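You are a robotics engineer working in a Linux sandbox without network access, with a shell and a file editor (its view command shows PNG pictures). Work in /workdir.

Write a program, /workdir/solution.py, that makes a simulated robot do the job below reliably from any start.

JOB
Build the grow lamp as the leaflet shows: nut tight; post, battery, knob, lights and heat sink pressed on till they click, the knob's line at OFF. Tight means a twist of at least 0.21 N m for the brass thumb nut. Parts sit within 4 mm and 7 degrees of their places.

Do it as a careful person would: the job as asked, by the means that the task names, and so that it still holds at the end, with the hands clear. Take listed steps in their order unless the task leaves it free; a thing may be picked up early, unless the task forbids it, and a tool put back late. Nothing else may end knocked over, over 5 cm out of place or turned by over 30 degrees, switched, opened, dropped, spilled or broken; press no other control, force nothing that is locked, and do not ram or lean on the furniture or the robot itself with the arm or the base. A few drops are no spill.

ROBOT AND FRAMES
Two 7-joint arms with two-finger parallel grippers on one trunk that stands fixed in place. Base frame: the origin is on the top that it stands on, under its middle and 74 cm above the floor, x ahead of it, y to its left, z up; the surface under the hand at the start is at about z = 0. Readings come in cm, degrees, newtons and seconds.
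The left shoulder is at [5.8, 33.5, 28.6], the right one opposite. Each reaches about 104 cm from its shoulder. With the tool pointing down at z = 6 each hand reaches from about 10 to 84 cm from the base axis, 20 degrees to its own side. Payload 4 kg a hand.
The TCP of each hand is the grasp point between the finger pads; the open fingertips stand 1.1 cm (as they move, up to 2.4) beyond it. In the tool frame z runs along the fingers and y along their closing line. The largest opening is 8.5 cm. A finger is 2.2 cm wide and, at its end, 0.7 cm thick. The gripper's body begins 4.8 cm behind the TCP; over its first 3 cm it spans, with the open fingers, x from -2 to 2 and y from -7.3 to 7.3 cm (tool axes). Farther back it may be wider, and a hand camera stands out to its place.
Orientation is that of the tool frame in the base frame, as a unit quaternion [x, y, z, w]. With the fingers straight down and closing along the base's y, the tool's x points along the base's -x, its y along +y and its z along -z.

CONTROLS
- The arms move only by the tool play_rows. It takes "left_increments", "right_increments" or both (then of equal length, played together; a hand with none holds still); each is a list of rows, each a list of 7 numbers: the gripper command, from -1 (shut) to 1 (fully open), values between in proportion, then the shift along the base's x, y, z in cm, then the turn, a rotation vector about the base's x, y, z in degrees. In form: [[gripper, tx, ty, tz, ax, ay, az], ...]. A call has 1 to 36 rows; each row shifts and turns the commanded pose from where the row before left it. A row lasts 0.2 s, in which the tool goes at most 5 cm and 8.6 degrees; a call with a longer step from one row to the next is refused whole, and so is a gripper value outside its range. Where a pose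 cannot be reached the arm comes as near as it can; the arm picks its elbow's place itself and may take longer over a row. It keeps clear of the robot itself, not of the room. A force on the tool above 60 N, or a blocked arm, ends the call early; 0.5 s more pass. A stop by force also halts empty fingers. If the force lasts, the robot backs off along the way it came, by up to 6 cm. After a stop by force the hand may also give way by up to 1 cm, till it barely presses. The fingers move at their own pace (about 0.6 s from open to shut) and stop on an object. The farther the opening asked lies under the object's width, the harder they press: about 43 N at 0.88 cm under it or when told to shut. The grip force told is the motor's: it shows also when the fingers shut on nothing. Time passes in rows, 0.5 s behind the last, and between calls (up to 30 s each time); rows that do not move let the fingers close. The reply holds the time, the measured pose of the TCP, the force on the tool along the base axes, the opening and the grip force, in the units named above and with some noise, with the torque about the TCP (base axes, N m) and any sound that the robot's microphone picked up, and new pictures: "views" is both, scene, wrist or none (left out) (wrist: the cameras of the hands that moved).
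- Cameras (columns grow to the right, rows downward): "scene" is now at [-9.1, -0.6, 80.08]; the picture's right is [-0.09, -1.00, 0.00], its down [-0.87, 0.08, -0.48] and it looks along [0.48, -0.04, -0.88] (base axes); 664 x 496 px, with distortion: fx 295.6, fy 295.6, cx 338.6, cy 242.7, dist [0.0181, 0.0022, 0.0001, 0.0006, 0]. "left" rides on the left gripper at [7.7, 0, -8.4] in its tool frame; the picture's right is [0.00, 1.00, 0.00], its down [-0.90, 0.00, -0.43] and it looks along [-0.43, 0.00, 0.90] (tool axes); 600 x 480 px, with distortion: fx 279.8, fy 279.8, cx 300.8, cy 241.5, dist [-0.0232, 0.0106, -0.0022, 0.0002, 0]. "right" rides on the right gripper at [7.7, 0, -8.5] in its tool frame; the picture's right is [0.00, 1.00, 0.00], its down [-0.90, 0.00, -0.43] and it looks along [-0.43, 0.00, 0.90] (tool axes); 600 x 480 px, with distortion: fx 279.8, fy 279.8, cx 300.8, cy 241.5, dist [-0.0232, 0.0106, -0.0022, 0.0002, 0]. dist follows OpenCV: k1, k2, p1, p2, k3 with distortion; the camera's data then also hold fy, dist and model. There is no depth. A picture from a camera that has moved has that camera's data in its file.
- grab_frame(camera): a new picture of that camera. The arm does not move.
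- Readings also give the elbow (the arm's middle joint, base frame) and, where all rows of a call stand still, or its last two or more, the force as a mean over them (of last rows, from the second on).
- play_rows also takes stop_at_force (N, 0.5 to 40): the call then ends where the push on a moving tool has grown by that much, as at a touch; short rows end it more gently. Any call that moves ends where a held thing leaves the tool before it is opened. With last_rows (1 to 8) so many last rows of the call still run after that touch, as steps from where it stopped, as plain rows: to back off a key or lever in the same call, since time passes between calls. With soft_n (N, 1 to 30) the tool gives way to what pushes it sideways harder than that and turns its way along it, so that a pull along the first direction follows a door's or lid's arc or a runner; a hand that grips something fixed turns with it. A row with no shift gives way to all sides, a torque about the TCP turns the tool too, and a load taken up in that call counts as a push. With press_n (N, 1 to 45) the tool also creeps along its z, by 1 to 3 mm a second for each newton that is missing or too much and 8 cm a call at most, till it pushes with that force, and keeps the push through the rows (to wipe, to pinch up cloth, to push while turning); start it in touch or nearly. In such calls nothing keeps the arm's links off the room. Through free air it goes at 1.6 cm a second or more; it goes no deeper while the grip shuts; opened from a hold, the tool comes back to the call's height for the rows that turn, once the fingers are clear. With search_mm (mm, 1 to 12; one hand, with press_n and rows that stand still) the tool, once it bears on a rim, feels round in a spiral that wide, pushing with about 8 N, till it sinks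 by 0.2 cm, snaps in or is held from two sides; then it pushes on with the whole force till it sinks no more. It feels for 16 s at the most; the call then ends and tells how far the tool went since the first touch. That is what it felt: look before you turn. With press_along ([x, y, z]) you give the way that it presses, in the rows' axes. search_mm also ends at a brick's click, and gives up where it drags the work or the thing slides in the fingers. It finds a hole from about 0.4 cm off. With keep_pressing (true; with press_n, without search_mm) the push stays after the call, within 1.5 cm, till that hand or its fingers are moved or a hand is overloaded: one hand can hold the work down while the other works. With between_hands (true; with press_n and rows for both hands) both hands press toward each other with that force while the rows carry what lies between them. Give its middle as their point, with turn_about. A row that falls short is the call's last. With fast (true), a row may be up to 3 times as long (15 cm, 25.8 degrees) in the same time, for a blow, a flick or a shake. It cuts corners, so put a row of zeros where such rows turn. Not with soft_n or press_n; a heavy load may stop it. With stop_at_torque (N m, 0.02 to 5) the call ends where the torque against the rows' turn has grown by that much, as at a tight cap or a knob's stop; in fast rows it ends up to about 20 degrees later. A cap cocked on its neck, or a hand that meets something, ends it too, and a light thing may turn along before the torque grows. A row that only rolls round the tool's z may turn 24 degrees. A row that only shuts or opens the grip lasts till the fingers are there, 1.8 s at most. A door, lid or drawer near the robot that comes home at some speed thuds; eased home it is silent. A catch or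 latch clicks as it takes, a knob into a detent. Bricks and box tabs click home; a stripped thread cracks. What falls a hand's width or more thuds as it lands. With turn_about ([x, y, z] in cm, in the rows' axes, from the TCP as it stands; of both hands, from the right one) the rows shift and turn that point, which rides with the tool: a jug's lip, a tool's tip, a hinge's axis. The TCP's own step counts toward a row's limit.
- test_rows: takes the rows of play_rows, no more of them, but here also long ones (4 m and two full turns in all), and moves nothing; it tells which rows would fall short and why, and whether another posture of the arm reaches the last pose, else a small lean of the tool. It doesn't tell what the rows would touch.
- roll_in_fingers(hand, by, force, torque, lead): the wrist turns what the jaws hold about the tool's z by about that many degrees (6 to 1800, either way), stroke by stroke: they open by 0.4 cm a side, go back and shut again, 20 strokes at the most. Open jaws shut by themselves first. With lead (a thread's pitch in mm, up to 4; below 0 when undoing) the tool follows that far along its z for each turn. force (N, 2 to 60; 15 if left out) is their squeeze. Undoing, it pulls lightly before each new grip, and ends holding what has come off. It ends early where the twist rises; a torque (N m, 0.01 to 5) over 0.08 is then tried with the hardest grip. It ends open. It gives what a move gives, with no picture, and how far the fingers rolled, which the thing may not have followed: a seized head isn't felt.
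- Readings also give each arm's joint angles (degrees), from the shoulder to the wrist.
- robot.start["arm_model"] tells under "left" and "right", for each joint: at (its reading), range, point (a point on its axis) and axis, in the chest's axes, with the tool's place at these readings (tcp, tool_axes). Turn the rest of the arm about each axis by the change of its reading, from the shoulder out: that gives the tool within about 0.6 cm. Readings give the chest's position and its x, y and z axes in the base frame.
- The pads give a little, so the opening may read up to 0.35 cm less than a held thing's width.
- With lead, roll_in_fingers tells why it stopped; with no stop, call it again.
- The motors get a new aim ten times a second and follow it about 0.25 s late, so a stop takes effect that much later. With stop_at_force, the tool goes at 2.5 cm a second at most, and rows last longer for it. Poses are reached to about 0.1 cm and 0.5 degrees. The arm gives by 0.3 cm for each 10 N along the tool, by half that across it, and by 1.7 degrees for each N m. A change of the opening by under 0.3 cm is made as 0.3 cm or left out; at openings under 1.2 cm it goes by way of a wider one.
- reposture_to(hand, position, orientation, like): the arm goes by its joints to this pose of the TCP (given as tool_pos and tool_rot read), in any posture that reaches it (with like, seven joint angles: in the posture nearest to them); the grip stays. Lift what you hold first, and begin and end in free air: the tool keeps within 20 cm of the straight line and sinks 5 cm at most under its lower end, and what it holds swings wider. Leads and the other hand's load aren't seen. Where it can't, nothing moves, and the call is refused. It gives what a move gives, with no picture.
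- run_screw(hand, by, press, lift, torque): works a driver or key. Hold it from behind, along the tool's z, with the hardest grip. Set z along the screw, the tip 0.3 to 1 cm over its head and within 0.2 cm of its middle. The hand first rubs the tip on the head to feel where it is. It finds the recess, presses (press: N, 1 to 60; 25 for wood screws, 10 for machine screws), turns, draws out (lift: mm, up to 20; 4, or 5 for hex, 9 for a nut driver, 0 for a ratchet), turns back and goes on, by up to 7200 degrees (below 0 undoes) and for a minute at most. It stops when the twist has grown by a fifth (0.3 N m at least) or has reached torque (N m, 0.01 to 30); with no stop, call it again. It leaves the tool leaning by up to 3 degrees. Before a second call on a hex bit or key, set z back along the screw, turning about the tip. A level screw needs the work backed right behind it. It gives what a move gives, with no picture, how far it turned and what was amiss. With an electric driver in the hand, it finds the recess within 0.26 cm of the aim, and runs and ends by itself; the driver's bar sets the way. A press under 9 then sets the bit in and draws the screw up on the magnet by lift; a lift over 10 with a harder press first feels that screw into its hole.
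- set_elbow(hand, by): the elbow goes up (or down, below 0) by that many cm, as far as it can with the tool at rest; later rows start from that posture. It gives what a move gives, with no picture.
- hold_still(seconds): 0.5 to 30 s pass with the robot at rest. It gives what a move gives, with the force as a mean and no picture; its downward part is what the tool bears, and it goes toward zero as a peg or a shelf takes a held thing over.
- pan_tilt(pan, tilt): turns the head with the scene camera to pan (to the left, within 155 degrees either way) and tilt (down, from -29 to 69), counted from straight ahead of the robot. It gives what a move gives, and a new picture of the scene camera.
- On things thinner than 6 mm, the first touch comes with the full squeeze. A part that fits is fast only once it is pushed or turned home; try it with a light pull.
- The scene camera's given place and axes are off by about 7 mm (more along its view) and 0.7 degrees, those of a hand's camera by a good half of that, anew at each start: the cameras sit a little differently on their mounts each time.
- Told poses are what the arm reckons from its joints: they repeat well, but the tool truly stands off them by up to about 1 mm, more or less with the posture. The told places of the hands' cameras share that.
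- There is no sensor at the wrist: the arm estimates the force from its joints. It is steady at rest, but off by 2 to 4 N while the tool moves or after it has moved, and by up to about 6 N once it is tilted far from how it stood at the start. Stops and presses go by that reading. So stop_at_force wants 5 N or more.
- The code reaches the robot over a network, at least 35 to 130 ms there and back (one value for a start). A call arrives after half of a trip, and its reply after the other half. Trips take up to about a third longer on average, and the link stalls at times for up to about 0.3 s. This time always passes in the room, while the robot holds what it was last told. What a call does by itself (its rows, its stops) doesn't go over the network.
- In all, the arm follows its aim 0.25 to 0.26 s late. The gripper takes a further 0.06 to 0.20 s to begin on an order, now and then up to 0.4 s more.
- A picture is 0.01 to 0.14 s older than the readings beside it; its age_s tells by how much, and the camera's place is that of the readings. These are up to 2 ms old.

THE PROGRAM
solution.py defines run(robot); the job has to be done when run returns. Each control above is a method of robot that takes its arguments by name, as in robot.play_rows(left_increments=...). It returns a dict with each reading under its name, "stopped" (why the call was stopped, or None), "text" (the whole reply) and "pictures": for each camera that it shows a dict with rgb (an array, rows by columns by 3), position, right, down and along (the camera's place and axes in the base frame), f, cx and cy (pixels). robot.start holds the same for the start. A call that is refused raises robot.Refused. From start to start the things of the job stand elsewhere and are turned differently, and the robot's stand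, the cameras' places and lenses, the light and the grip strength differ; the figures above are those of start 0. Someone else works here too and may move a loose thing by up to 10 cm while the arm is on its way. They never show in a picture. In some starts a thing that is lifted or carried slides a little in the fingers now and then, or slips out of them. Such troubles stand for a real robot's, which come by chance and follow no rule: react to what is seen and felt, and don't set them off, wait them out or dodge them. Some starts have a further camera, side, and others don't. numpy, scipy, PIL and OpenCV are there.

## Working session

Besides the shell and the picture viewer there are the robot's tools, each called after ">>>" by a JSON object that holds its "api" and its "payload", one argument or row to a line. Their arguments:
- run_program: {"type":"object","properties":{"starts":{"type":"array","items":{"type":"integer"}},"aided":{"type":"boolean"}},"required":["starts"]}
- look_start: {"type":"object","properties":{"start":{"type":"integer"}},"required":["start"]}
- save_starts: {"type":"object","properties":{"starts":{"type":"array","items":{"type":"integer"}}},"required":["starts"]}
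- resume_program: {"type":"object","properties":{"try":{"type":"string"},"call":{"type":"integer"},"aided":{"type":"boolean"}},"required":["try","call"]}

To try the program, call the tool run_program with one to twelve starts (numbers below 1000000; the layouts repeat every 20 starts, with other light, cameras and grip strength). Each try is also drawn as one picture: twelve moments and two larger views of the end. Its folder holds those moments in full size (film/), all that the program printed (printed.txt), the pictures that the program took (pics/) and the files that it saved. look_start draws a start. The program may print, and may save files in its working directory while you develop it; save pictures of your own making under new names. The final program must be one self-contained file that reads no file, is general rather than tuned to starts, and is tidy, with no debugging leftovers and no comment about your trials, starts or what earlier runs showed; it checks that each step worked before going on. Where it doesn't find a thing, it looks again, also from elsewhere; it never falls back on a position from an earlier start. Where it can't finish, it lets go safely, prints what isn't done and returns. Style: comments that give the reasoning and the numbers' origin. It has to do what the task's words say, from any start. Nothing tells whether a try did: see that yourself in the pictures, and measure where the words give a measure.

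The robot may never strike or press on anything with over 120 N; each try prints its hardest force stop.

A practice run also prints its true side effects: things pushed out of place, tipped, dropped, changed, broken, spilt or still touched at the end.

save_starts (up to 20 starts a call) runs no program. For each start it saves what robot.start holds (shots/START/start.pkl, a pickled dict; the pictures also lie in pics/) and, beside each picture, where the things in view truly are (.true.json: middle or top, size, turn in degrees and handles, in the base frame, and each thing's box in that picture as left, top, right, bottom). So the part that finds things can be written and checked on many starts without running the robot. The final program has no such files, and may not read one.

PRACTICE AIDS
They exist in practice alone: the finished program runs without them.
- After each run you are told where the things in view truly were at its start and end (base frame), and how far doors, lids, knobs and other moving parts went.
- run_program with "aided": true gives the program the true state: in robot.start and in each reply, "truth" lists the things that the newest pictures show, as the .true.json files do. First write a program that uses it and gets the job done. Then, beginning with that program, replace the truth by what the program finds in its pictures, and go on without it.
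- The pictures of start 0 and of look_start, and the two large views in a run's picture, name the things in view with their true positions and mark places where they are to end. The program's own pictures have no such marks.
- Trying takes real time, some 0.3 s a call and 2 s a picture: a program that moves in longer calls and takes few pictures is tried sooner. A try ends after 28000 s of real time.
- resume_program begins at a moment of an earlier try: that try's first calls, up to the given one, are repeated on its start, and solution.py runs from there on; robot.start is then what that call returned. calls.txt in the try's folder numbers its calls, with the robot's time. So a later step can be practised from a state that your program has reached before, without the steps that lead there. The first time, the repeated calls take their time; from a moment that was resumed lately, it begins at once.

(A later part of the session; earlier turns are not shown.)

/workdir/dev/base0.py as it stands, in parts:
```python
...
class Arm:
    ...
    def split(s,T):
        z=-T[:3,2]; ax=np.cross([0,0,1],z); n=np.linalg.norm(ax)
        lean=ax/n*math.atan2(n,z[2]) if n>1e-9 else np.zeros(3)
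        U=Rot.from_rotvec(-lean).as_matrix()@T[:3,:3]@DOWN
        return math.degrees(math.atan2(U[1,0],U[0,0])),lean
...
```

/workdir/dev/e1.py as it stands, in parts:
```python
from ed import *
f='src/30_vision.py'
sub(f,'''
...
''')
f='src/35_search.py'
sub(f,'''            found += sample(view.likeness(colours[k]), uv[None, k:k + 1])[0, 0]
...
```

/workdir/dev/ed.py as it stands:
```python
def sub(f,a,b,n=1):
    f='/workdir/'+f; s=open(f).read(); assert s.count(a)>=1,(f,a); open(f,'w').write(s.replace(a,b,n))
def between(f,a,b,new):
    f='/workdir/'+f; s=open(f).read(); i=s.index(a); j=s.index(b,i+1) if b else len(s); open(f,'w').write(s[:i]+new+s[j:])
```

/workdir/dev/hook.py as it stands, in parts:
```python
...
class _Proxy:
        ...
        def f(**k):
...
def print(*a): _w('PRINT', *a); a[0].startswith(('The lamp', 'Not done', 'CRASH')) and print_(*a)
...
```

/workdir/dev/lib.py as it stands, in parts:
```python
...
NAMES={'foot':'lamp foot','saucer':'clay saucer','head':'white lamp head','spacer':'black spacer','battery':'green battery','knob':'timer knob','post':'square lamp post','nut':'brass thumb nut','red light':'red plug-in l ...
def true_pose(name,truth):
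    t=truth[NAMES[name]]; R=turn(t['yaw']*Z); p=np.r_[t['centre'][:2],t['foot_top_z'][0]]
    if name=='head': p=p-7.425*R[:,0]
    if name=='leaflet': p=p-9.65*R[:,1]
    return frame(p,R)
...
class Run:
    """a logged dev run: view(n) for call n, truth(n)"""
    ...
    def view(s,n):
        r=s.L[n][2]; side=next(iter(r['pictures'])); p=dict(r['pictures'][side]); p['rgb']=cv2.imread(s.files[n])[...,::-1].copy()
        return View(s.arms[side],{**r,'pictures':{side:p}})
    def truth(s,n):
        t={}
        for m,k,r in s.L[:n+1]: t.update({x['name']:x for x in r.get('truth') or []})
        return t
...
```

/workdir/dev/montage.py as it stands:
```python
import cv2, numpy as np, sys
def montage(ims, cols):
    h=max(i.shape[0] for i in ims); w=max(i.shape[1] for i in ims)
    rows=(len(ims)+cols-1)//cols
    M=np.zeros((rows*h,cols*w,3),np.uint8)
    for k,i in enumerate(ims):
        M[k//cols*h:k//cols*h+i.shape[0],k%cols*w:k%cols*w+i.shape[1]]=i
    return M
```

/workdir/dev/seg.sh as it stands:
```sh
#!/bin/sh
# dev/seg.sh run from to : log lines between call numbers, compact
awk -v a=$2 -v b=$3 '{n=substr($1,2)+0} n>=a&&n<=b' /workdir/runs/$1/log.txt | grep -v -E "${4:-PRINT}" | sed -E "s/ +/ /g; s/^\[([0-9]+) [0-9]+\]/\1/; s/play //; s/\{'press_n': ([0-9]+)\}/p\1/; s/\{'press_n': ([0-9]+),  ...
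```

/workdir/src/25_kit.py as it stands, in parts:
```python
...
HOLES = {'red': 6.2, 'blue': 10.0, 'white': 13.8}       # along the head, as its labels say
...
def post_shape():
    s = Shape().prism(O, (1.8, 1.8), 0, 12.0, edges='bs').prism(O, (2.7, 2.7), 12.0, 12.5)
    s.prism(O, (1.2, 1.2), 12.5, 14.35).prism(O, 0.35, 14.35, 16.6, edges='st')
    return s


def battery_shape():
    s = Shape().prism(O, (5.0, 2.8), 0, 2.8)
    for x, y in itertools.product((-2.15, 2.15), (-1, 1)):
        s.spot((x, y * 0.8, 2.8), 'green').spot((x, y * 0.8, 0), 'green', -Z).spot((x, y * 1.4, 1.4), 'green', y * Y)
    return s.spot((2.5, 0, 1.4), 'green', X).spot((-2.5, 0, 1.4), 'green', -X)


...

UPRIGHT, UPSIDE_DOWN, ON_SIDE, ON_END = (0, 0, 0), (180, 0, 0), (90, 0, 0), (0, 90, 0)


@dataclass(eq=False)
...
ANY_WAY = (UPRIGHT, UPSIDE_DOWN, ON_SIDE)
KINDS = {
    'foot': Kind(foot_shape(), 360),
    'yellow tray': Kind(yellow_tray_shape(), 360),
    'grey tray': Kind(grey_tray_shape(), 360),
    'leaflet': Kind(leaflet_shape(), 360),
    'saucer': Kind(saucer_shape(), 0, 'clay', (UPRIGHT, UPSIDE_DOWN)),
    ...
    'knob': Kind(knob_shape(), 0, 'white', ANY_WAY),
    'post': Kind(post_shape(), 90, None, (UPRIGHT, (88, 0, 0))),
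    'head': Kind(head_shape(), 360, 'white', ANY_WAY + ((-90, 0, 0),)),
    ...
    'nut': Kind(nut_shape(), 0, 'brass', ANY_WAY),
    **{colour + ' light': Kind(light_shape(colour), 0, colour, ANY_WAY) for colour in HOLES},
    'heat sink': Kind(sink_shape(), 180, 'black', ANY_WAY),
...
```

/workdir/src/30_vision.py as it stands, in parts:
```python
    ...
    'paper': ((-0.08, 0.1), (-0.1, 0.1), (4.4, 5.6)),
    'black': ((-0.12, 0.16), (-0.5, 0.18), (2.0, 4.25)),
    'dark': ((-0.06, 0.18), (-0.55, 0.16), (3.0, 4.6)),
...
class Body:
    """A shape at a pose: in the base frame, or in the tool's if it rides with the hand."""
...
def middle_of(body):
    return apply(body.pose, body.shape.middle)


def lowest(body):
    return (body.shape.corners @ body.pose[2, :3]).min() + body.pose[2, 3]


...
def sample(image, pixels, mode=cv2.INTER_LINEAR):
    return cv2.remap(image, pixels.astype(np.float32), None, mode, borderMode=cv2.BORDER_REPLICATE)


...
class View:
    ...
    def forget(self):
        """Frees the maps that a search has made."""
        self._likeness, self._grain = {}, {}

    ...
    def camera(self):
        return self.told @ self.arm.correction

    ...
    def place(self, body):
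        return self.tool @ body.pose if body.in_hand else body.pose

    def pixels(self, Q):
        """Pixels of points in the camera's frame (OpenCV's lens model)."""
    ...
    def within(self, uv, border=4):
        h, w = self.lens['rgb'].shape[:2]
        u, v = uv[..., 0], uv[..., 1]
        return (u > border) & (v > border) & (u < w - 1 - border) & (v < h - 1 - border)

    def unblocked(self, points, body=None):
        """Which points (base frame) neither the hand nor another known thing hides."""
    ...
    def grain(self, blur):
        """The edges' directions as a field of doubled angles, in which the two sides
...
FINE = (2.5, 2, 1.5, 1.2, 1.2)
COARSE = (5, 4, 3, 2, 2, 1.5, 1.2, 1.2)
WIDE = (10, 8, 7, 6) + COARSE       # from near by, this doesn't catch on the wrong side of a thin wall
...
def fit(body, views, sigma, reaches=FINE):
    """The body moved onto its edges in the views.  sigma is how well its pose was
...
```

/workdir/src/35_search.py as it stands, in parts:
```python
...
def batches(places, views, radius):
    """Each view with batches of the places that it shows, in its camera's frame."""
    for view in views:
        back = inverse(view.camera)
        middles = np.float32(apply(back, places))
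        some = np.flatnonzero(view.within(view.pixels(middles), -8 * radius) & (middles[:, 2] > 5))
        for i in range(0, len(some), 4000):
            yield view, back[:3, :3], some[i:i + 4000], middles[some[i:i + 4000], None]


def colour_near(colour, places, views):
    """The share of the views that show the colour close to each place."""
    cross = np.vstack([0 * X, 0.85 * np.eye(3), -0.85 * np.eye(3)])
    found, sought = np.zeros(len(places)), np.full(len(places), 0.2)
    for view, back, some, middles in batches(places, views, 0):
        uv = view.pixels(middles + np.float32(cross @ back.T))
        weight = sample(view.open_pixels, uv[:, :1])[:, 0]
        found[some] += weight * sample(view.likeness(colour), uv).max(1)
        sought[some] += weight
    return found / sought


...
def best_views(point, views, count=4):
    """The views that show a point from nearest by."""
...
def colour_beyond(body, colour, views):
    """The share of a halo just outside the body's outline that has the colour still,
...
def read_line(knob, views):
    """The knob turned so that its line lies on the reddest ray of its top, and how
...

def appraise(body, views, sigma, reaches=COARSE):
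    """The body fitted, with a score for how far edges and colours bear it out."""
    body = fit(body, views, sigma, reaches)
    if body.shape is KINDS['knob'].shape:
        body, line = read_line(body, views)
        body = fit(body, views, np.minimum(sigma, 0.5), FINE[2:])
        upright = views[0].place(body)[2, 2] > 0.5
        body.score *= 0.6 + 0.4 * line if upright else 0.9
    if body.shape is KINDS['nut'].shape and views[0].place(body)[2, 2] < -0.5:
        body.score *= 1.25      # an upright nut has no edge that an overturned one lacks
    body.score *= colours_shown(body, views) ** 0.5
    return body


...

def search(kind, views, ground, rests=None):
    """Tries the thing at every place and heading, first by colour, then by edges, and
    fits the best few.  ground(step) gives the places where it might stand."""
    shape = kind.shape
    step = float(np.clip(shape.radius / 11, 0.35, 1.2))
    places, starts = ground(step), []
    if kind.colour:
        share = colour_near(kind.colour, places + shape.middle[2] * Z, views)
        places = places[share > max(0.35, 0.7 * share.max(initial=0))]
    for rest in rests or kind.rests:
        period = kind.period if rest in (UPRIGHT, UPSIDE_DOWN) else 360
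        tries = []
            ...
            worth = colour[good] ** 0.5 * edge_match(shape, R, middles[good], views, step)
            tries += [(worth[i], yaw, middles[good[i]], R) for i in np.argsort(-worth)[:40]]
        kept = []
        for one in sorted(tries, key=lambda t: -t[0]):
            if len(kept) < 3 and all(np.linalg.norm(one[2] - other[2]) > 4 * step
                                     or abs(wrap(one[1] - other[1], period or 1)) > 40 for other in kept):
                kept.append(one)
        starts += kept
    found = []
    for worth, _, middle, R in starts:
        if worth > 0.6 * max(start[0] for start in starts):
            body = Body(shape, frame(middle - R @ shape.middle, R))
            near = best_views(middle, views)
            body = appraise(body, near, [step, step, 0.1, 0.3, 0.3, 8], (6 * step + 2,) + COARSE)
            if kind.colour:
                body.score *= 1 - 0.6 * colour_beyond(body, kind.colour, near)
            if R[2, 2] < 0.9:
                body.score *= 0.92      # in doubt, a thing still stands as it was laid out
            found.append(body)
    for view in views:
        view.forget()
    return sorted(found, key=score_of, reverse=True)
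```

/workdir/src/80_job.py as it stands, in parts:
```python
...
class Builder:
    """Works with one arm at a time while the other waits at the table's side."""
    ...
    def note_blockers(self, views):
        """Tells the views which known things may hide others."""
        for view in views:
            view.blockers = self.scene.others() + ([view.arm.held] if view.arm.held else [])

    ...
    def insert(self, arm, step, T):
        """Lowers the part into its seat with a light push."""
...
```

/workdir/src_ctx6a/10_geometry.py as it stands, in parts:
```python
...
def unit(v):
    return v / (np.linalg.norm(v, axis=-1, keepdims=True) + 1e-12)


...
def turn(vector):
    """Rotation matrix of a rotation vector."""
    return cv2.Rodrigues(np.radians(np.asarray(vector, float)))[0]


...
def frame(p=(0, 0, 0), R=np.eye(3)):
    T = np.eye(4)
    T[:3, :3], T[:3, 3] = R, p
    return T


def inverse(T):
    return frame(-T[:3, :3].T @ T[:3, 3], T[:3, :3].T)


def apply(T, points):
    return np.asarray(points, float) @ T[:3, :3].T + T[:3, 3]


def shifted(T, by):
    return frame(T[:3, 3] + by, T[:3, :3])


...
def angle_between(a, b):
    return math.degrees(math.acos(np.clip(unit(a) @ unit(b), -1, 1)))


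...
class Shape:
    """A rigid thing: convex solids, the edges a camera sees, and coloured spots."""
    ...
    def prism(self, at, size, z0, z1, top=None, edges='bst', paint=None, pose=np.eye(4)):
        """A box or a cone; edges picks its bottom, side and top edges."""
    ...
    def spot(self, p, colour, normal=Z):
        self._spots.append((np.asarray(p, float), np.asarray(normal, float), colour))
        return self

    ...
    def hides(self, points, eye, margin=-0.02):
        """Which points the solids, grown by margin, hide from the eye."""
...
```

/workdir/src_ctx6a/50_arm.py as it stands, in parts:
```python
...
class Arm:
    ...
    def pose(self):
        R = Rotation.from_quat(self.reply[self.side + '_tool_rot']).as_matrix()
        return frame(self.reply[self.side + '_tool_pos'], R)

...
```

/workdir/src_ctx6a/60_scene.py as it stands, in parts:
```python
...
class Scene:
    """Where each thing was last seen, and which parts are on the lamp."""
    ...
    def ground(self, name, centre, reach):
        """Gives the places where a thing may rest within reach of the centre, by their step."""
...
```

View /workdir/runs/020_start28/film/10_546s.png

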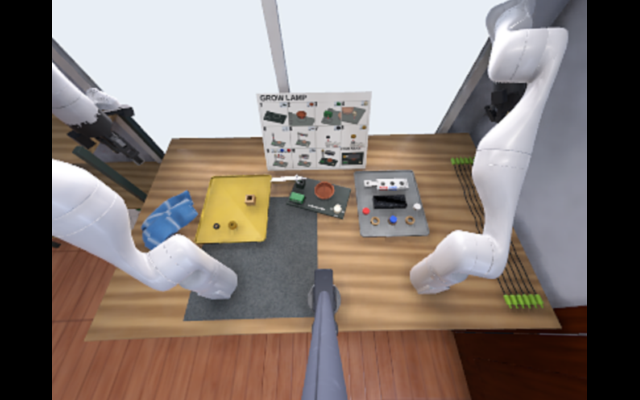

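```bash
cd /workdir && dev/seg.sh 020_start23 58 84 "repo" 170 | head -20; dev/seg.sh 020_start26 314 336 "repo" 170 | head -16
```

```text
58 held [36.82 31.56 2.41] y-1.0 t0.1 s0.81 tool [0.04 -0.06 1.04] T[36.9 31.6 2.3] y-90 t0
60 l {} heard: thud [38.9 10.43 12.09] F [-1.2 -1.4 -0.5] w 8.52
61 INJECTED again saucer [38.91 10.47 12.1]
61 !! SETBACK in route it slipped out of the fingers
61 PRINT saucer: it slipped out of the fingers
68 search saucer 3 [39.3 13.45 0.94] y-0.0 t0.2 s0.67 | [39.07 13.42 1.32] y0.3 t179.9 s0.39 T[39.4 13.7 2.2] y-91 t23
68 == PLAN saucer left direct cost 1.1 slant 0 open 9.6
70 saucer 1 ok [39.3 13.55 0.97] y-0.1 t0.0 s0.42 T[39.4 13.7 2.2] y-91 t23
72 saucer 1 FAIL [39.29 13.59 0.97] y0.2 t0.2 s0.35 T[39.4 13.7 2.2] y-91 t23
73 !! SETBACK in grip it is not between the fingers
73 PRINT saucer: it is not between the fingers
73 == PLAN saucer right direct cost 1.1 slant 0 open 9.6
76 saucer 1 ok [39.25 13.71 1.51] y0.2 t18.7 s0.67 T[39.4 13.7 2.2] y-91 t23
76 again saucer T[39.4 13.7 2.2] y-91 t23 cpu 52 mb 403
76 == PLAN saucer left direct cost 2.5 slant 19 open 9.6
79 saucer 1 ok [39.28 13.65 2.24] y-0.0 t23.1 s0.92 T[39.4 13.7 2.2] y-91 t23
79 again saucer T[39.4 13.7 2.2] y-91 t23 cpu 59 mb 403
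79 == PLAN saucer right direct cost 2.2 slant 15 open 9.6
82 saucer 1 ok [39.43 13.82 2.16] y0.1 t23.0 s0.85 T[39.4 13.7 2.2] y-91 t23
84 saucer 1 ok [39.44 13.83 2.17] y-0.3 t23.1 s0.83 T[39.4 13.7 2.2] y-91 t23
322 search heat sink 3 [31.93 -13.43 2.37] y149.0 t0.3 s0.51 | [31.91 -13.46 2.52] y149.4 t179.6 s0.47 T[31.7 -13.8 2.8] y-30 t4
322 == PLAN heat sink right direct cost 5.7 slant 30 open 6.5
325 heat sink 1 ok [31.66 -13.61 2.42] y149.1 t0.1 s0.68 T[31.7 -13.8 2.8] y-30 t4
327 heat sink 1 ok [31.67 -13.82 2.84] y150.4 t3.9 s0.73 T[31.7 -13.8 2.8] y-30 t4
327 heat sink 2 ok [31.68 -13.82 2.84] y150.4 t3.9 s0.74 T[31.7 -13.8 2.8] y-30 t4
328 !! SETBACK in grip it is not between the fingers
328 PRINT heat sink: it is not between the fingers
328 == PLAN heat sink left direct cost 4.3 slant 23 open 6.5
332 heat sink 1 ok [31.79 -13.82 2.5] y150.0 t0.1 s0.72 T[31.7 -13.8 2.8] y-30 t4
334 heat sink 1 ok [31.73 -13.86 2.77] y150.4 t3.7 s0.82 T[31.7 -13.8 2.8] y-30 t4
334 heat sink 2 ok [31.74 -13.89 2.56] y150.9 t0.4 s0.68 T[31.7 -13.8 2.8] y-30 t4
```

```bash
cd /workdir/dev && cat > t13.py <<'E'
from lib import *
import t9
sh=KINDS['post'].shape
P=[(0.9*d+z*Z,d) for d in (X,-X,Y,-Y) for z in (4.5,7,9.5)]+[(np.array([1.0*a,1.0*b,12.5]),Z) for a in (1,-1) for b in (1,-1)]
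def tones(views,T):
    out=[[],[]]
    for v in views:
        eye=apply(inverse(T),v.camera[:3,3])
        for p,n in P:
            uv=v.pixels(apply(inverse(v.camera)@T,p[None]))
            if unit(eye-p)@n>0.3 and v.within(uv)[0] and v.unblocked(apply(T,p[None]))[0] and not sh.hides(p[None],eye,-0.08)[0]:
                l=np.log(sample(v.soft,uv[None])[0,0]+8); out[int(n[2])].append([l[0]-l[1],l[2]-l[1],l.mean()])
    return out
for run in sorted(glob.glob('/workdir/runs/019*'))+sorted(glob.glob('/workdir/runs/020*')):
    r=Run(run.split('/')[-1]); ns=sorted(r.files)[:18]; tr=r.truth(ns[-1]); o=tones([r.view(n) for n in ns],true_pose('post',tr))
    print(run[-11:],*[np.percentile(a,[5,50,95],axis=0).T.round(2).tolist() for a in o if a])
E
python3 t13.py
```

```text
/019_start0 [[0.1, 0.21, 0.24], [-0.64, -0.49, -0.15], [4.73, 4.86, 5.04]] [[0.02, 0.08, 0.1], [-0.07, -0.03, 0.05], [4.96, 5.12, 5.41]]
/019_start1 [[0.11, 0.18, 0.2], [-0.58, -0.45, -0.27], [4.85, 4.94, 5.12]] [[0.0, 0.05, 0.07], [-0.03, -0.0, 0.04], [5.05, 5.19, 5.53]]
019_start11 [[0.07, 0.12, 0.15], [-0.52, -0.4, -0.22], [4.71, 4.86, 4.98]] [[-0.03, 0.0, 0.04], [-0.04, 0.03, 0.06], [4.12, 5.09, 5.39]]
019_start12 [[0.09, 0.15, 0.18], [-0.52, -0.36, -0.18], [4.52, 4.65, 4.67]] [[-0.04, 0.02, 0.04], [-0.01, 0.04, 0.1], [3.83, 4.75, 5.46]]
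019_start13 [[0.07, 0.12, 0.14], [-0.54, -0.44, -0.18], [4.75, 4.82, 5.02]] [[-0.04, -0.01, 0.07], [-0.08, 0.03, 0.07], [4.86, 5.12, 5.46]]
019_start14 [[0.08, 0.13, 0.16], [-0.53, -0.41, -0.17], [4.73, 4.83, 5.03]] [[-0.02, -0.0, 0.02], [0.02, 0.05, 0.07], [4.95, 5.14, 5.48]]
019_start15 [[0.11, 0.16, 0.18], [-0.66, -0.5, -0.17], [4.67, 4.89, 5.03]] [[-0.01, 0.01, 0.04], [0.0, 0.04, 0.07], [4.95, 5.2, 5.52]]
/019_start2 [[0.1, 0.12, 0.14], [-0.61, -0.5, -0.31], [4.45, 4.72, 5.01]] [[-0.05, -0.03, 0.04], [-0.02, 0.05, 0.08], [4.69, 5.02, 5.34]]
/019_start5 [[0.1, 0.14, 0.15], [-0.52, -0.42, -0.22], [4.73, 4.77, 4.87]] [[-0.05, -0.01, 0.03], [-0.01, 0.03, 0.09], [3.84, 5.02, 5.48]]
/019_start7 [[0.09, 0.12, 0.16], [-0.56, -0.45, -0.24], [4.79, 4.89, 5.08]] [[-0.03, -0.01, 0.02], [-0.0, 0.04, 0.07], [4.1, 5.05, 5.54]]
020_start16 [[0.11, 0.15, 0.21], [-0.59, -0.46, -0.15], [4.75, 4.83, 5.06]] [[-0.03, 0.0, 0.09], [-0.01, 0.02, 0.05], [4.97, 5.15, 5.44]]
020_start17 [[0.03, 0.13, 0.15], [-0.54, -0.43, -0.17], [4.76, 4.88, 5.07]] [[-0.11, -0.01, 0.0], [0.0, 0.04, 0.14], [4.06, 5.08, 5.57]]
020_start18 [[0.1, 0.15, 0.17], [-0.58, -0.46, -0.25], [4.69, 4.9, 5.08]] [[-0.01, 0.02, 0.05], [-0.04, 0.02, 0.08], [4.04, 5.1, 5.55]]
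020_start19 [[0.1, 0.14, 0.17], [-0.55, -0.45, -0.25], [4.7, 4.91, 5.08]] [[-0.03, 0.01, 0.06], [-0.02, 0.03, 0.07], [4.01, 5.03, 5.51]]
020_start23 [[0.05, 0.09, 0.18], [-0.56, -0.45, -0.26], [4.72, 4.85, 5.03]] [[-0.07, -0.04, 0.04], [0.0, 0.04, 0.09], [4.06, 5.08, 5.41]]
020_start26 [[0.13, 0.16, 0.19], [-0.57, -0.45, -0.24], [4.72, 4.88, 5.04]] [[0.01, 0.03, 0.05], [-0.01, 0.03, 0.06], [3.99, 5.14, 5.48]]
020_start28 [[0.1, 0.15, 0.17], [-0.47, -0.36, -0.15], [4.77, 4.82, 4.98]] [[0.0, 0.01, 0.03], [0.0, 0.06, 0.07], [4.46, 5.06, 5.57]]
020_start29 [[0.1, 0.19, 0.22], [-0.58, -0.46, -0.25], [4.74, 4.82, 5.11]] [[-0.0, 0.07, 0.08], [-0.02, -0.0, 0.05], [4.97, 5.17, 5.55]]
```

```bash
cd /workdir && cp -r src src_ctx7a && cd dev && python3 - <<'E'
from ed import *
# --- kit
sub('src/25_kit.py','''    s = Shape().prism(O, (1.8, 1.8), 0, 12.0, edges='bs').prism(O, (2.7, 2.7), 12.0, 12.5)
    s.prism(O, (1.2, 1.2), 12.5, 14.35).prism(O, 0.35, 14.35, 16.6, edges='st')
    return s
''','''    s = Shape().prism(O, (1.8, 1.8), 0, 12.0, edges='bs').prism(O, (2.7, 2.7), 12.0, 12.5)
    s.prism(O, (1.2, 1.2), 12.5, 14.35).prism(O, 0.35, 14.35, 16.6, edges='st')
    for side in (X, Y, -X, -Y):
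        s.spot(side + 12.5 * Z, 'paper')
        for z in (4.5, 7.5, 10.5):
            s.spot(0.9 * side + z * Z, 'steel', side)
    return s
''')
sub('src/30_vision.py',"""    'black':""","""    'steel': ((-0.06, 0.2), (-0.6, 0.1), (4.55, 5.6)),          # which mirrors the yellow tray
    'black':""")
sub('src/25_kit.py',"(UPRIGHT, (88, 0, 0))),","(UPRIGHT, (88, 0, 0), (68, 0, 0), (110, 0, 0))),       # long enough to lean")
sub('src/25_kit.py',"0, colour, ANY_WAY) for colour in HOLES},","0, colour, ANY_WAY + (ON_STEM,)) for colour in HOLES},")
sub('src/25_kit.py',"""(90, 0, 0), (0, 90, 0)
""","""(90, 0, 0), (0, 90, 0)
ON_STEM = (59, 0, 0)        # a light on the rims of its cap and its stem
""")
# --- search
sub('src/35_search.py','''def search(kind, views''','''def tumbled(body, views):
    """The body at the slant that fits best, as one that fell may lean on anything."""
    best, middle = body, middle_of(body)
    for tilt, yaw in itertools.product((8, 24, 40), range(0, 360, 45)):
        R = turn(tilt * turn(yaw * Z) @ X) @ body.pose[:3, :3]
        other = Body(body.shape, frame(middle - R @ body.shape.middle, R))
        other.pose = shifted(other.pose, (lowest(body) - lowest(other)) * Z)
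        best = max(best, appraise(other, views, [0.5, 0.5, 0.5, 5, 5, 5], WIDE[2:]), key=score_of)
    return best if best.score > 1.15 * body.score + 0.04 else body


def search(kind, views''')
E
cat > t14.py <<'E'
"""replays the local searches of logged runs: t14.py RUN... """
from lib import *
import re,time
def scene_at(R,n,but):
    tr=R.truth(n); b=Builder.__new__(Builder); b.scene=Scene()
    for k in NAMES:
        if NAMES[k] in tr and k!=but: b.scene.things[k]=Body(KINDS[k].shape,true_pose(k,tr))
    return b,tr
def cases(run):
    for l in open(f'/workdir/runs/{run}/log.txt'):
        m=re.match(r'\[(\d+) \d+\] search ([a-z ]+) 3 ',l)
        if m: yield int(m[1]),m[2]
def desc(f): return f"{middle_of(f).round(1)} t{angle_between(f.pose[:3,2],Z):.0f} s{f.score:.2f}"
if __name__=='__main__':
  for run in sys.argv[1:]:
    R=Run(run); last=None
    for n,name in cases(run):
        b,tr=scene_at(R,n,name); t=tr[NAMES[name]]
        if (name,t['centre'])==last or t['centre'][2]<0: continue
        last=(name,t['centre'])
        views=[R.view(k) for k in sorted(k for k in R.files if k<=n)[-3:]]; b.note_blockers(views)
        t0=time.time(); F=search(KINDS[name],views,b.scene.ground(name,np.array(t['centre'])+[3,2,0],22)); t1=time.time()
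        G=[tumbled(f,views) for f in F[:2]]
        print(run[4:],n,name,'T',t['centre'],t['tilt'],'|',' ; '.join(desc(f) for f in F[:2]),'=>',' ; '.join(desc(g) if g is not f else '-' for g,f in zip(G,F)),f'{t1-t0:.0f}s {time.time()-t1:.0f}s',flush=True)
E
(python3 t14.py 020_start16 020_start17 020_start18 020_start19 > /tmp/a.txt 2>&1 &) ; python3 t14.py 020_start23 020_start26 020_start28 020_start29 > /tmp/b.txt 2>&1; sleep 20; cat /tmp/a.txt /tmp/b.txt | sed -E 's/ +/ /g; s/\[ /[/g; s/, / /g'
```

```text
start16 71 battery T [28.8 20.5 1.8] 0 | [28.9 20.5 1.7] t0 s0.85 ; [28.9 20.5 1.7] t90 s0.73 => - ; - 1s 3s
start16 125 post T [24.7 2.8 8.3] 0 | [24.7 2.8 8.3] t0 s0.73 ; [14.9 20.1 1. ] t88 s0.38 => - ; - 5s 6s
start17 105 knob T [33.9 12.2 1.4] 90 | [33.8 12.3 1.3] t90 s0.61 ; [33.9 12.2 1.4] t90 s0.59 => - ; - 1s 4s
start18 79 battery T [19.4 18.3 2.4] 13 | [19.5 18.4 1.8] t0 s0.67 ; [19.5 18.4 1.8] t90 s0.62 => [19.4 18.2 2.1] t13 s0.86 ; [19.4 18.2 2.1] t86 s0.87 1s 3s
start18 167 head T [28.8 -12.2 1.0] 0 | [28.8 -12.3 0.9] t0 s0.83 ; [28.9 -12.3 0.5] t179 s0.64 => - ; - 3s 10s
start18 235 red light T [24.6 -21.5 1.6] 60 | [24.7 -21.6 1.5] t59 s0.63 ; [24.5 -21.9 1.3] t0 s0.56 => - ; [24.7 -21.6 1.4] t62 s0.74 1s 3s
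start19 177 nut T [26.6 18.8 1.1] 0 | [26.5 18.7 1. ] t0 s0.81 ; [26.5 18.7 1.2] t180 s0.67 => - ; - 0s 3s
start19 238 blue light T [26.3 -15.7 1.3] 90 | [26.2 -15.8 1.2] t90 s0.74 ; [26.3 -16. 0.9] t0 s0.44 => - ; [26.1 -15.7 0.7] t47 s0.56 1s 3s
start19 304 white light T [30.7 -22.5 1.5] 0 | [30.7 -22.6 1.5] t0 s0.77 ; [30.7 -23.1 1.6] t59 s0.42 => - ; [30.7 -22.6 1.5] t3 s0.87 5s 3s
start19 343 heat sink T [30.6 -12.5 1.2] 0 | [30.5 -12.7 1.1] t0 s0.65 ; [30.4 -12.6 1. ] t180 s0.51 => - ; [30.5 -12.7 0.8] t179 s0.70 2s 8s
start19 366 heat sink T [38.4 -9.9 1.2] 0 | [38.3 -10.1 1.1] t0 s0.73 ; [38.3 -10.1 0.9] t180 s0.64 => - ; - 2s 8s
start23 68 saucer T [39.4 13.7 2.2] 23 | [39.3 13.4 0.9] t0 s0.67 ; [39. 13.4 1.3] t180 s0.41 => [39.3 13.6 2. ] t21 s0.93 ; [39.1 13.4 2.8] t167 s0.67 0s 6s
start23 134 knob T [22.8 24.0 1.3] 0 | [22.9 24.1 1.2] t0 s0.78 ; [22.9 24.1 1. ] t180 s0.71 => - ; - 1s 4s
start23 305 white light T [24.4 -36.4 1.7] 90 | [24.4 -36.3 1.7] t90 s0.74 ; [24.4 -36.5 1.3] t0 s0.60 => - ; - 3s 3s
start26 63 saucer T [41.0 9.2 1.0] 0 | [41. 9.1 1. ] t0 s0.96 ; [40.8 9.4 1.2] t180 s0.49 => - ; [40.8 9. 2. ] t162 s0.71 1s 6s
start26 102 battery T [23.9 7.2 1.4] 0 | [23.9 7.1 1.3] t0 s0.82 ; [23.9 7.1 1.3] t90 s0.75 => - ; - 1s 3s
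start26 322 heat sink T [31.7 -13.8 2.8] 4 | [31.8 -13.6 2.3] t180 s0.48 ; [31.5 -14.2 2.3] t0 s0.45 => [31.7 -13.8 2.6] t172 s0.72 ; [31.6 -14. 3.9] t36 s0.68 2s 8s
start28 82 battery T [30.7 17.6 1.4] 0 | [30.7 17.6 1.4] t0 s0.83 ; [30.7 17.6 1.4] t90 s0.76 => - ; - 1s 3s
start28 147 post T [43.6 13.0 4.3] 66 | [43.6 13.1 4.3] t67 s0.72 ; [50.4 -7. 3.2] t69 s0.43 => - ; - 6s 5s
start29 104 knob T [17.3 23.5 1.3] 0 | [17.5 23.6 1.3] t0 s0.82 ; [17.5 23.6 1. ] t180 s0.61 => - ; - 1s 4s
start29 188 spacer T [27.4 24.3 0.8] 0 | [27.6 24.4 0.7] t0 s0.83 => - 2s 1s
```

```bash
cd /workdir/dev && python3 - <<'E'
from lib import *
ims=[]
for run,n,name in (('020_start18',79,'battery'),('020_start26',322,'heat sink')):
    R=Run(run); t=R.truth(n)[NAMES[name]]
    for k in sorted(k for k in R.files if k<=n+6)[-5:]:
        v=R.view(k); Q=apply(inverse(v.camera),np.array(t['centre'])); uv=v.pixels(Q); h=int(280*(4 if name=='battery' else 8)/Q[2]); c=np.clip(uv,h,[600-h,480-h]).astype(int)
        im=v.lens['rgb'][c[1]-h:c[1]+h,c[0]-h:c[0]+h,::-1]; ims.append(cv2.resize((255*(im/255)**.7).astype(np.uint8),(260,260),interpolation=cv2.INTER_CUBIC)[::-1,::-1])
cv2.imwrite('../view/a.png',np.vstack([np.hstack(ims[:5]),np.hstack(ims[5:])]))
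E
```

```text
(no output)
```

View /workdir/view/a.png

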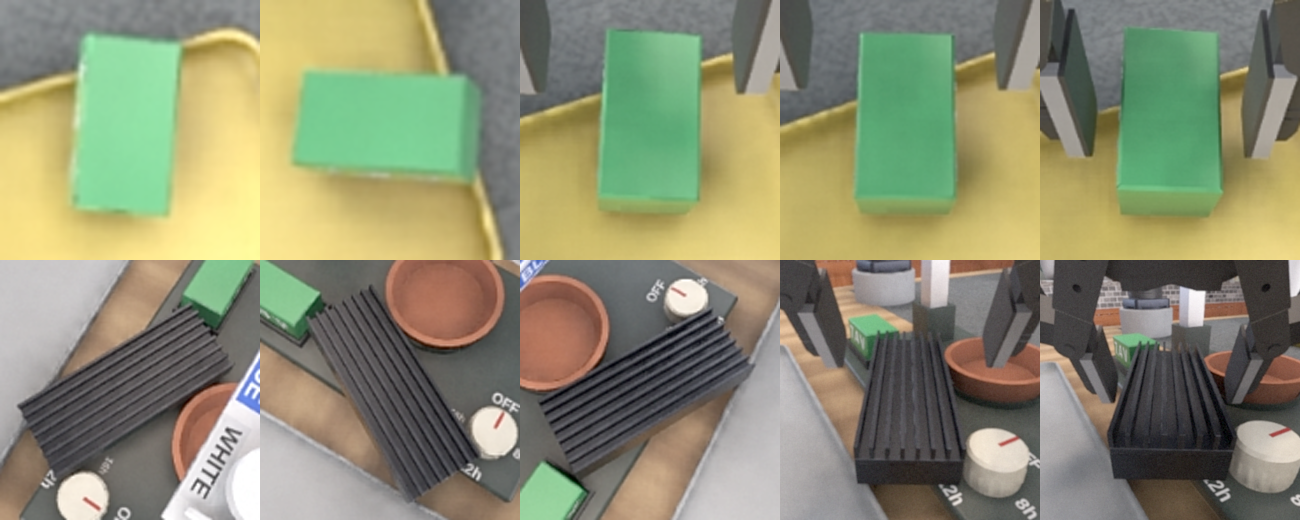

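```bash
cd /workdir/dev && python3 - <<'E'
from ed import *
sub('src/25_kit.py','''    s = Shape().prism(O, (5.0, 2.8), 0, 2.8)
    for x, y in itertools.product((-2.15, 2.15), (-1, 1)):
        s.spot((x, y * 0.8, 2.8), 'green').spot((x, y * 0.8, 0), 'green', -Z).spot((x, y * 1.4, 1.4), 'green', y * Y)
''','''    """Green all over but for the lettering in the middle of its long sides."""
    s = Shape().prism(O, (5.0, 2.8), 0, 2.8)
    for x, y in itertools.product((-2.15, 2.15), (-1, 1)):
        s.spot((x, y * 0.8, 2.8), 'green').spot((x, y * 0.8, 0), 'green', -Z).spot((x, y * 1.4, 1.4), 'green', y * Y)
    for x, y in itertools.product((-1.2, -0.4, 0.4, 1.2), (-0.3, 0.3)):
        s.spot((x, y, 2.8), 'green').spot((x, y, 0), 'green', -Z)
''')
sub('src/35_search.py','''    body = fit(body, views, sigma, reaches)
    if body.shape is KINDS['knob'].shape:
        body, line = read_line(body, views)
        body = fit(body, views, np.minimum(sigma, 0.5), FINE[2:])
        upright = views[0].place(body)[2, 2] > 0.5
        body.score *= 0.6 + 0.4 * line if upright else 0.9
    if body.shape is KINDS['nut'].shape and views[0].place(body)[2, 2] < -0.5:
        body.score *= 1.25      # an upright nut has no edge that an overturned one lacks
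''','''    body = fit(body, views, sigma, reaches)
    up = views[0].place(body)[2, 2]
    if body.shape is KINDS['knob'].shape:
        body, line = read_line(body, views)
        body = fit(body, views, np.minimum(sigma, 0.5), FINE[2:])
        body.score *= 0.6 + 0.4 * line if up > 0.5 else 0.9
    if body.shape is KINDS['nut'].shape and up < -0.5:
        body.score *= 1.25      # an upright nut has no edge that an overturned one lacks
    if body.shape is KINDS['heat sink'].shape and up < -0.5:
        body.score *= 1 - 0.5 * ribbed(body, views)         # its underside has no fins
''')
sub('src/35_search.py','''def appraise(''','''def ribbed(body, views):
    """How strongly lines run over the body's middle, from 0 to 1."""
    spots = [view.pixels(apply(inverse(view.camera) @ view.place(body), [[body.shape.middle]])) for view in views]
    return min(1, np.mean([np.linalg.norm(sample(view.grain(3), uv)) for view, uv in zip(views, spots)]))


def appraise(''')
sub('src/35_search.py','''    best, middle = body, middle_of(body)
    for tilt, yaw in itertools.product((8, 24, 40), range(0, 360, 45)):''','''    best, middle = body, middle_of(body)
    for tilt, yaw in itertools.product((5, 20, 35), range(0, 360, 45)):''')
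between('src/35_search.py','def search(kind','    shape = kind.shape','''def search(kind, views, ground, rests=None, fallen=False):
    """Tries the thing at every place and heading, first by colour, then by edges, and
    fits the best few.  ground(step) gives the places where it might stand."""
''')
between('src/35_search.py','    found = []\n    for worth','    for view in views:\n        view.forget()','''
    def weighed(body):
        near = best_views(middle_of(body), views)
        score = body.score * (1 - 0.6 * colour_beyond(body, kind.colour, near) if kind.colour else 1)
        # In doubt, a thing still stands as it was laid out.
        return replace(body, score=score * (1 if body.pose[2, 2] > 0.9 else 0.92))

    fits = [appraise(Body(shape, frame(middle - R @ shape.middle, R)), best_views(middle, views),
                     [step, step, 0.1, 0.3, 0.3, 8], (6 * step + 2,) + COARSE)
            for worth, _, middle, R in starts if worth > 0.6 * max(start[0] for start in starts)]
    found = sorted(map(weighed, fits), key=score_of, reverse=True)
    if fallen:
        for body in sorted(fits, key=lambda body: -weighed(body).score)[:3]:
            leaning = weighed(tumbled(body, best_views(middle_of(body), views)))
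            if leaning.score > 1.1 * found[0].score + 0.04:
                found.insert(0, leaning)
''')
sub('src/35_search.py','''    return sorted(found, key=score_of, reverse=True)
''','''    return found
''')
sub('src/35_search.py',"    return best if best.score > 1.15 * body.score + 0.04 else body\n","    return best\n")
s=open('t14.py').read()
s=s[:s.index('        t0=time.time()')]+'''        t0=time.time(); F=search(KINDS[name],views,b.scene.ground(name,np.array(t['centre'])+[3,2,0],22),None,True)
        print(run[4:],n,name,'T',t['centre'],t['tilt'],'|',' ; '.join(desc(f) for f in F[:2]),f'{time.time()-t0:.0f}s',*([round(ribbed(F[0],views),2)] if 'sink' in name else []),flush=True)
'''
open('t14.py','w').write(s)
E
(python3 t14.py 020_start16 020_start17 020_start18 020_start19 > /tmp/a.txt 2>&1 &) ; python3 t14.py 020_start23 020_start26 020_start28 020_start29 > /tmp/b.txt 2>&1; sleep 20; cat /tmp/a.txt /tmp/b.txt | sed -E 's/ +/ /g; s/\[ /[/g; s/, / /g'
```

```text
start16 71 battery T [28.8 20.5 1.8] 0 | [28.9 20.5 1.7] t0 s0.85 ; [28.9 20.5 1.7] t90 s0.61 6s
start16 125 post T [24.7 2.8 8.3] 0 | [24.7 2.8 8.3] t0 s0.73 ; [14.9 20.1 1. ] t88 s0.38 12s
start17 105 knob T [33.9 12.2 1.4] 90 | [33.8 12.3 1.3] t90 s0.61 ; [33.9 12.2 1.4] t90 s0.59 6s
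start18 79 battery T [19.4 18.3 2.4] 13 | [19.4 18.2 2.1] t13 s0.86 ; [19.5 18.4 1.8] t0 s0.67 6s
start18 167 head T [28.8 -12.2 1.0] 0 | [28.8 -12.3 0.9] t0 s0.83 ; [28.9 -12.3 0.5] t179 s0.64 15s
start18 235 red light T [24.6 -21.5 1.6] 60 | [24.7 -21.6 1.5] t59 s0.63 ; [24.5 -21.9 1.3] t0 s0.56 5s
start19 177 nut T [26.6 18.8 1.1] 0 | [26.5 18.7 1. ] t0 s0.81 ; [26.5 18.7 1.2] t180 s0.67 4s
start19 238 blue light T [26.3 -15.7 1.3] 90 | [26.2 -15.8 1.2] t90 s0.74 ; [26.3 -16. 0.9] t0 s0.44 5s
start19 304 white light T [30.7 -22.5 1.5] 0 | [30.7 -22.6 1.5] t0 s0.77 ; [30.7 -23.1 1.6] t59 s0.42 10s
start19 343 heat sink T [30.6 -12.5 1.2] 0 | [30.5 -12.7 1.1] t0 s0.65 ; [31. -13.2 2.1] t90 s0.41 14s 1
start23 68 saucer T [39.4 13.7 2.2] 23 | [39.3 13.6 2. ] t22 s0.94 ; [39.3 13.4 0.9] t0 s0.67 6s
start23 134 knob T [22.8 24.0 1.3] 0 | [22.9 24.1 1.2] t0 s0.78 ; [22.9 24.1 1. ] t180 s0.71 5s
start23 305 white light T [24.4 -36.4 1.7] 90 | [24.4 -36.3 1.7] t90 s0.74 ; [24.4 -36.5 1.3] t0 s0.60 7s
start26 63 saucer T [41.0 9.2 1.0] 0 | [41. 9.1 1. ] t0 s0.96 ; [40.8 9.4 1.2] t180 s0.49 8s
start26 102 battery T [23.9 7.2 1.4] 0 | [23.9 7.1 1.3] t0 s0.82 ; [23.9 7.1 1.3] t90 s0.75 5s
start26 322 heat sink T [31.7 -13.8 2.8] 4 | [31.5 -14.2 2.3] t0 s0.45 ; [31.4 -14.2 3.5] t90 s0.40 13s 1
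start28 82 battery T [30.7 17.6 1.4] 0 | [30.7 17.6 1.4] t0 s0.83 ; [30.7 17.6 1.4] t90 s0.76 6s
start28 147 post T [43.6 13.0 4.3] 66 | [43.6 13.1 4.3] t67 s0.72 ; [50.4 -7. 3.2] t69 s0.43 14s
start29 104 knob T [17.3 23.5 1.3] 0 | [17.5 23.6 1.3] t0 s0.82 ; [17.5 23.6 1. ] t180 s0.61 5s
start29 188 spacer T [27.4 24.3 0.8] 0 | [27.6 24.4 0.7] t0 s0.83 3s
```

```bash
cd /workdir && python3 - <<'E'
import glob,re,numpy as np
from collections import defaultdict
D=defaultdict(list)
for f in glob.glob('runs/01[89]*/log.txt')+glob.glob('runs/020*/log.txt'):
    m=None
    for l in open(f):
        if 'misfit' in l: m=[float(x) for x in l.split('misfit')[1].strip(' []\n').split()]
        g=re.search(r'DONE ([a-z ]+) T',l)
        if g and m: D[g[1]].append(m); m=None
for k,v in D.items():
    v=np.abs(np.array(v)); print(k,len(v),'median',np.median(v,0).round(2),'max',v.max(0).round(2))
E
```

```text
saucer 20 median [0.11 0.06 0.08 0.  ] max [0.21 0.45 4.92 0.  ]
battery 20 median [0.11 0.02 0.02 0.28] max [0.24 0.04 0.06 0.83]
knob 19 median [0.06 0.03 0.02 0.32] max [0.28 0.05 0.05 1.38]
post 17 median [0.11 0.01 0.06 0.25] max [0.23 0.02 0.12 1.25]
head 17 median [0.08 0.08 2.35 0.3 ] max [0.31 0.21 2.56 1.38]
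spacer 17 median [0.07 0.   0.   0.  ] max [0.12 0.01 0.02 0.  ]
nut 17 median [0.05 0.01 0.01 0.  ] max [0.08 0.01 0.02 0.  ]
red light 16 median [0.04 0.   0.02 0.  ] max [0.07 0.02 0.04 0.  ]
blue light 15 median [0.05 0.01 0.01 0.  ] max [0.21 0.41 3.05 0.  ]
white light 15 median [0.05 0.01 0.02 0.  ] max [0.21 0.16 0.92 0.  ]
heat sink 15 median [0.04 0.06 0.06 0.29] max [0.25 0.12 0.21 1.73]
```

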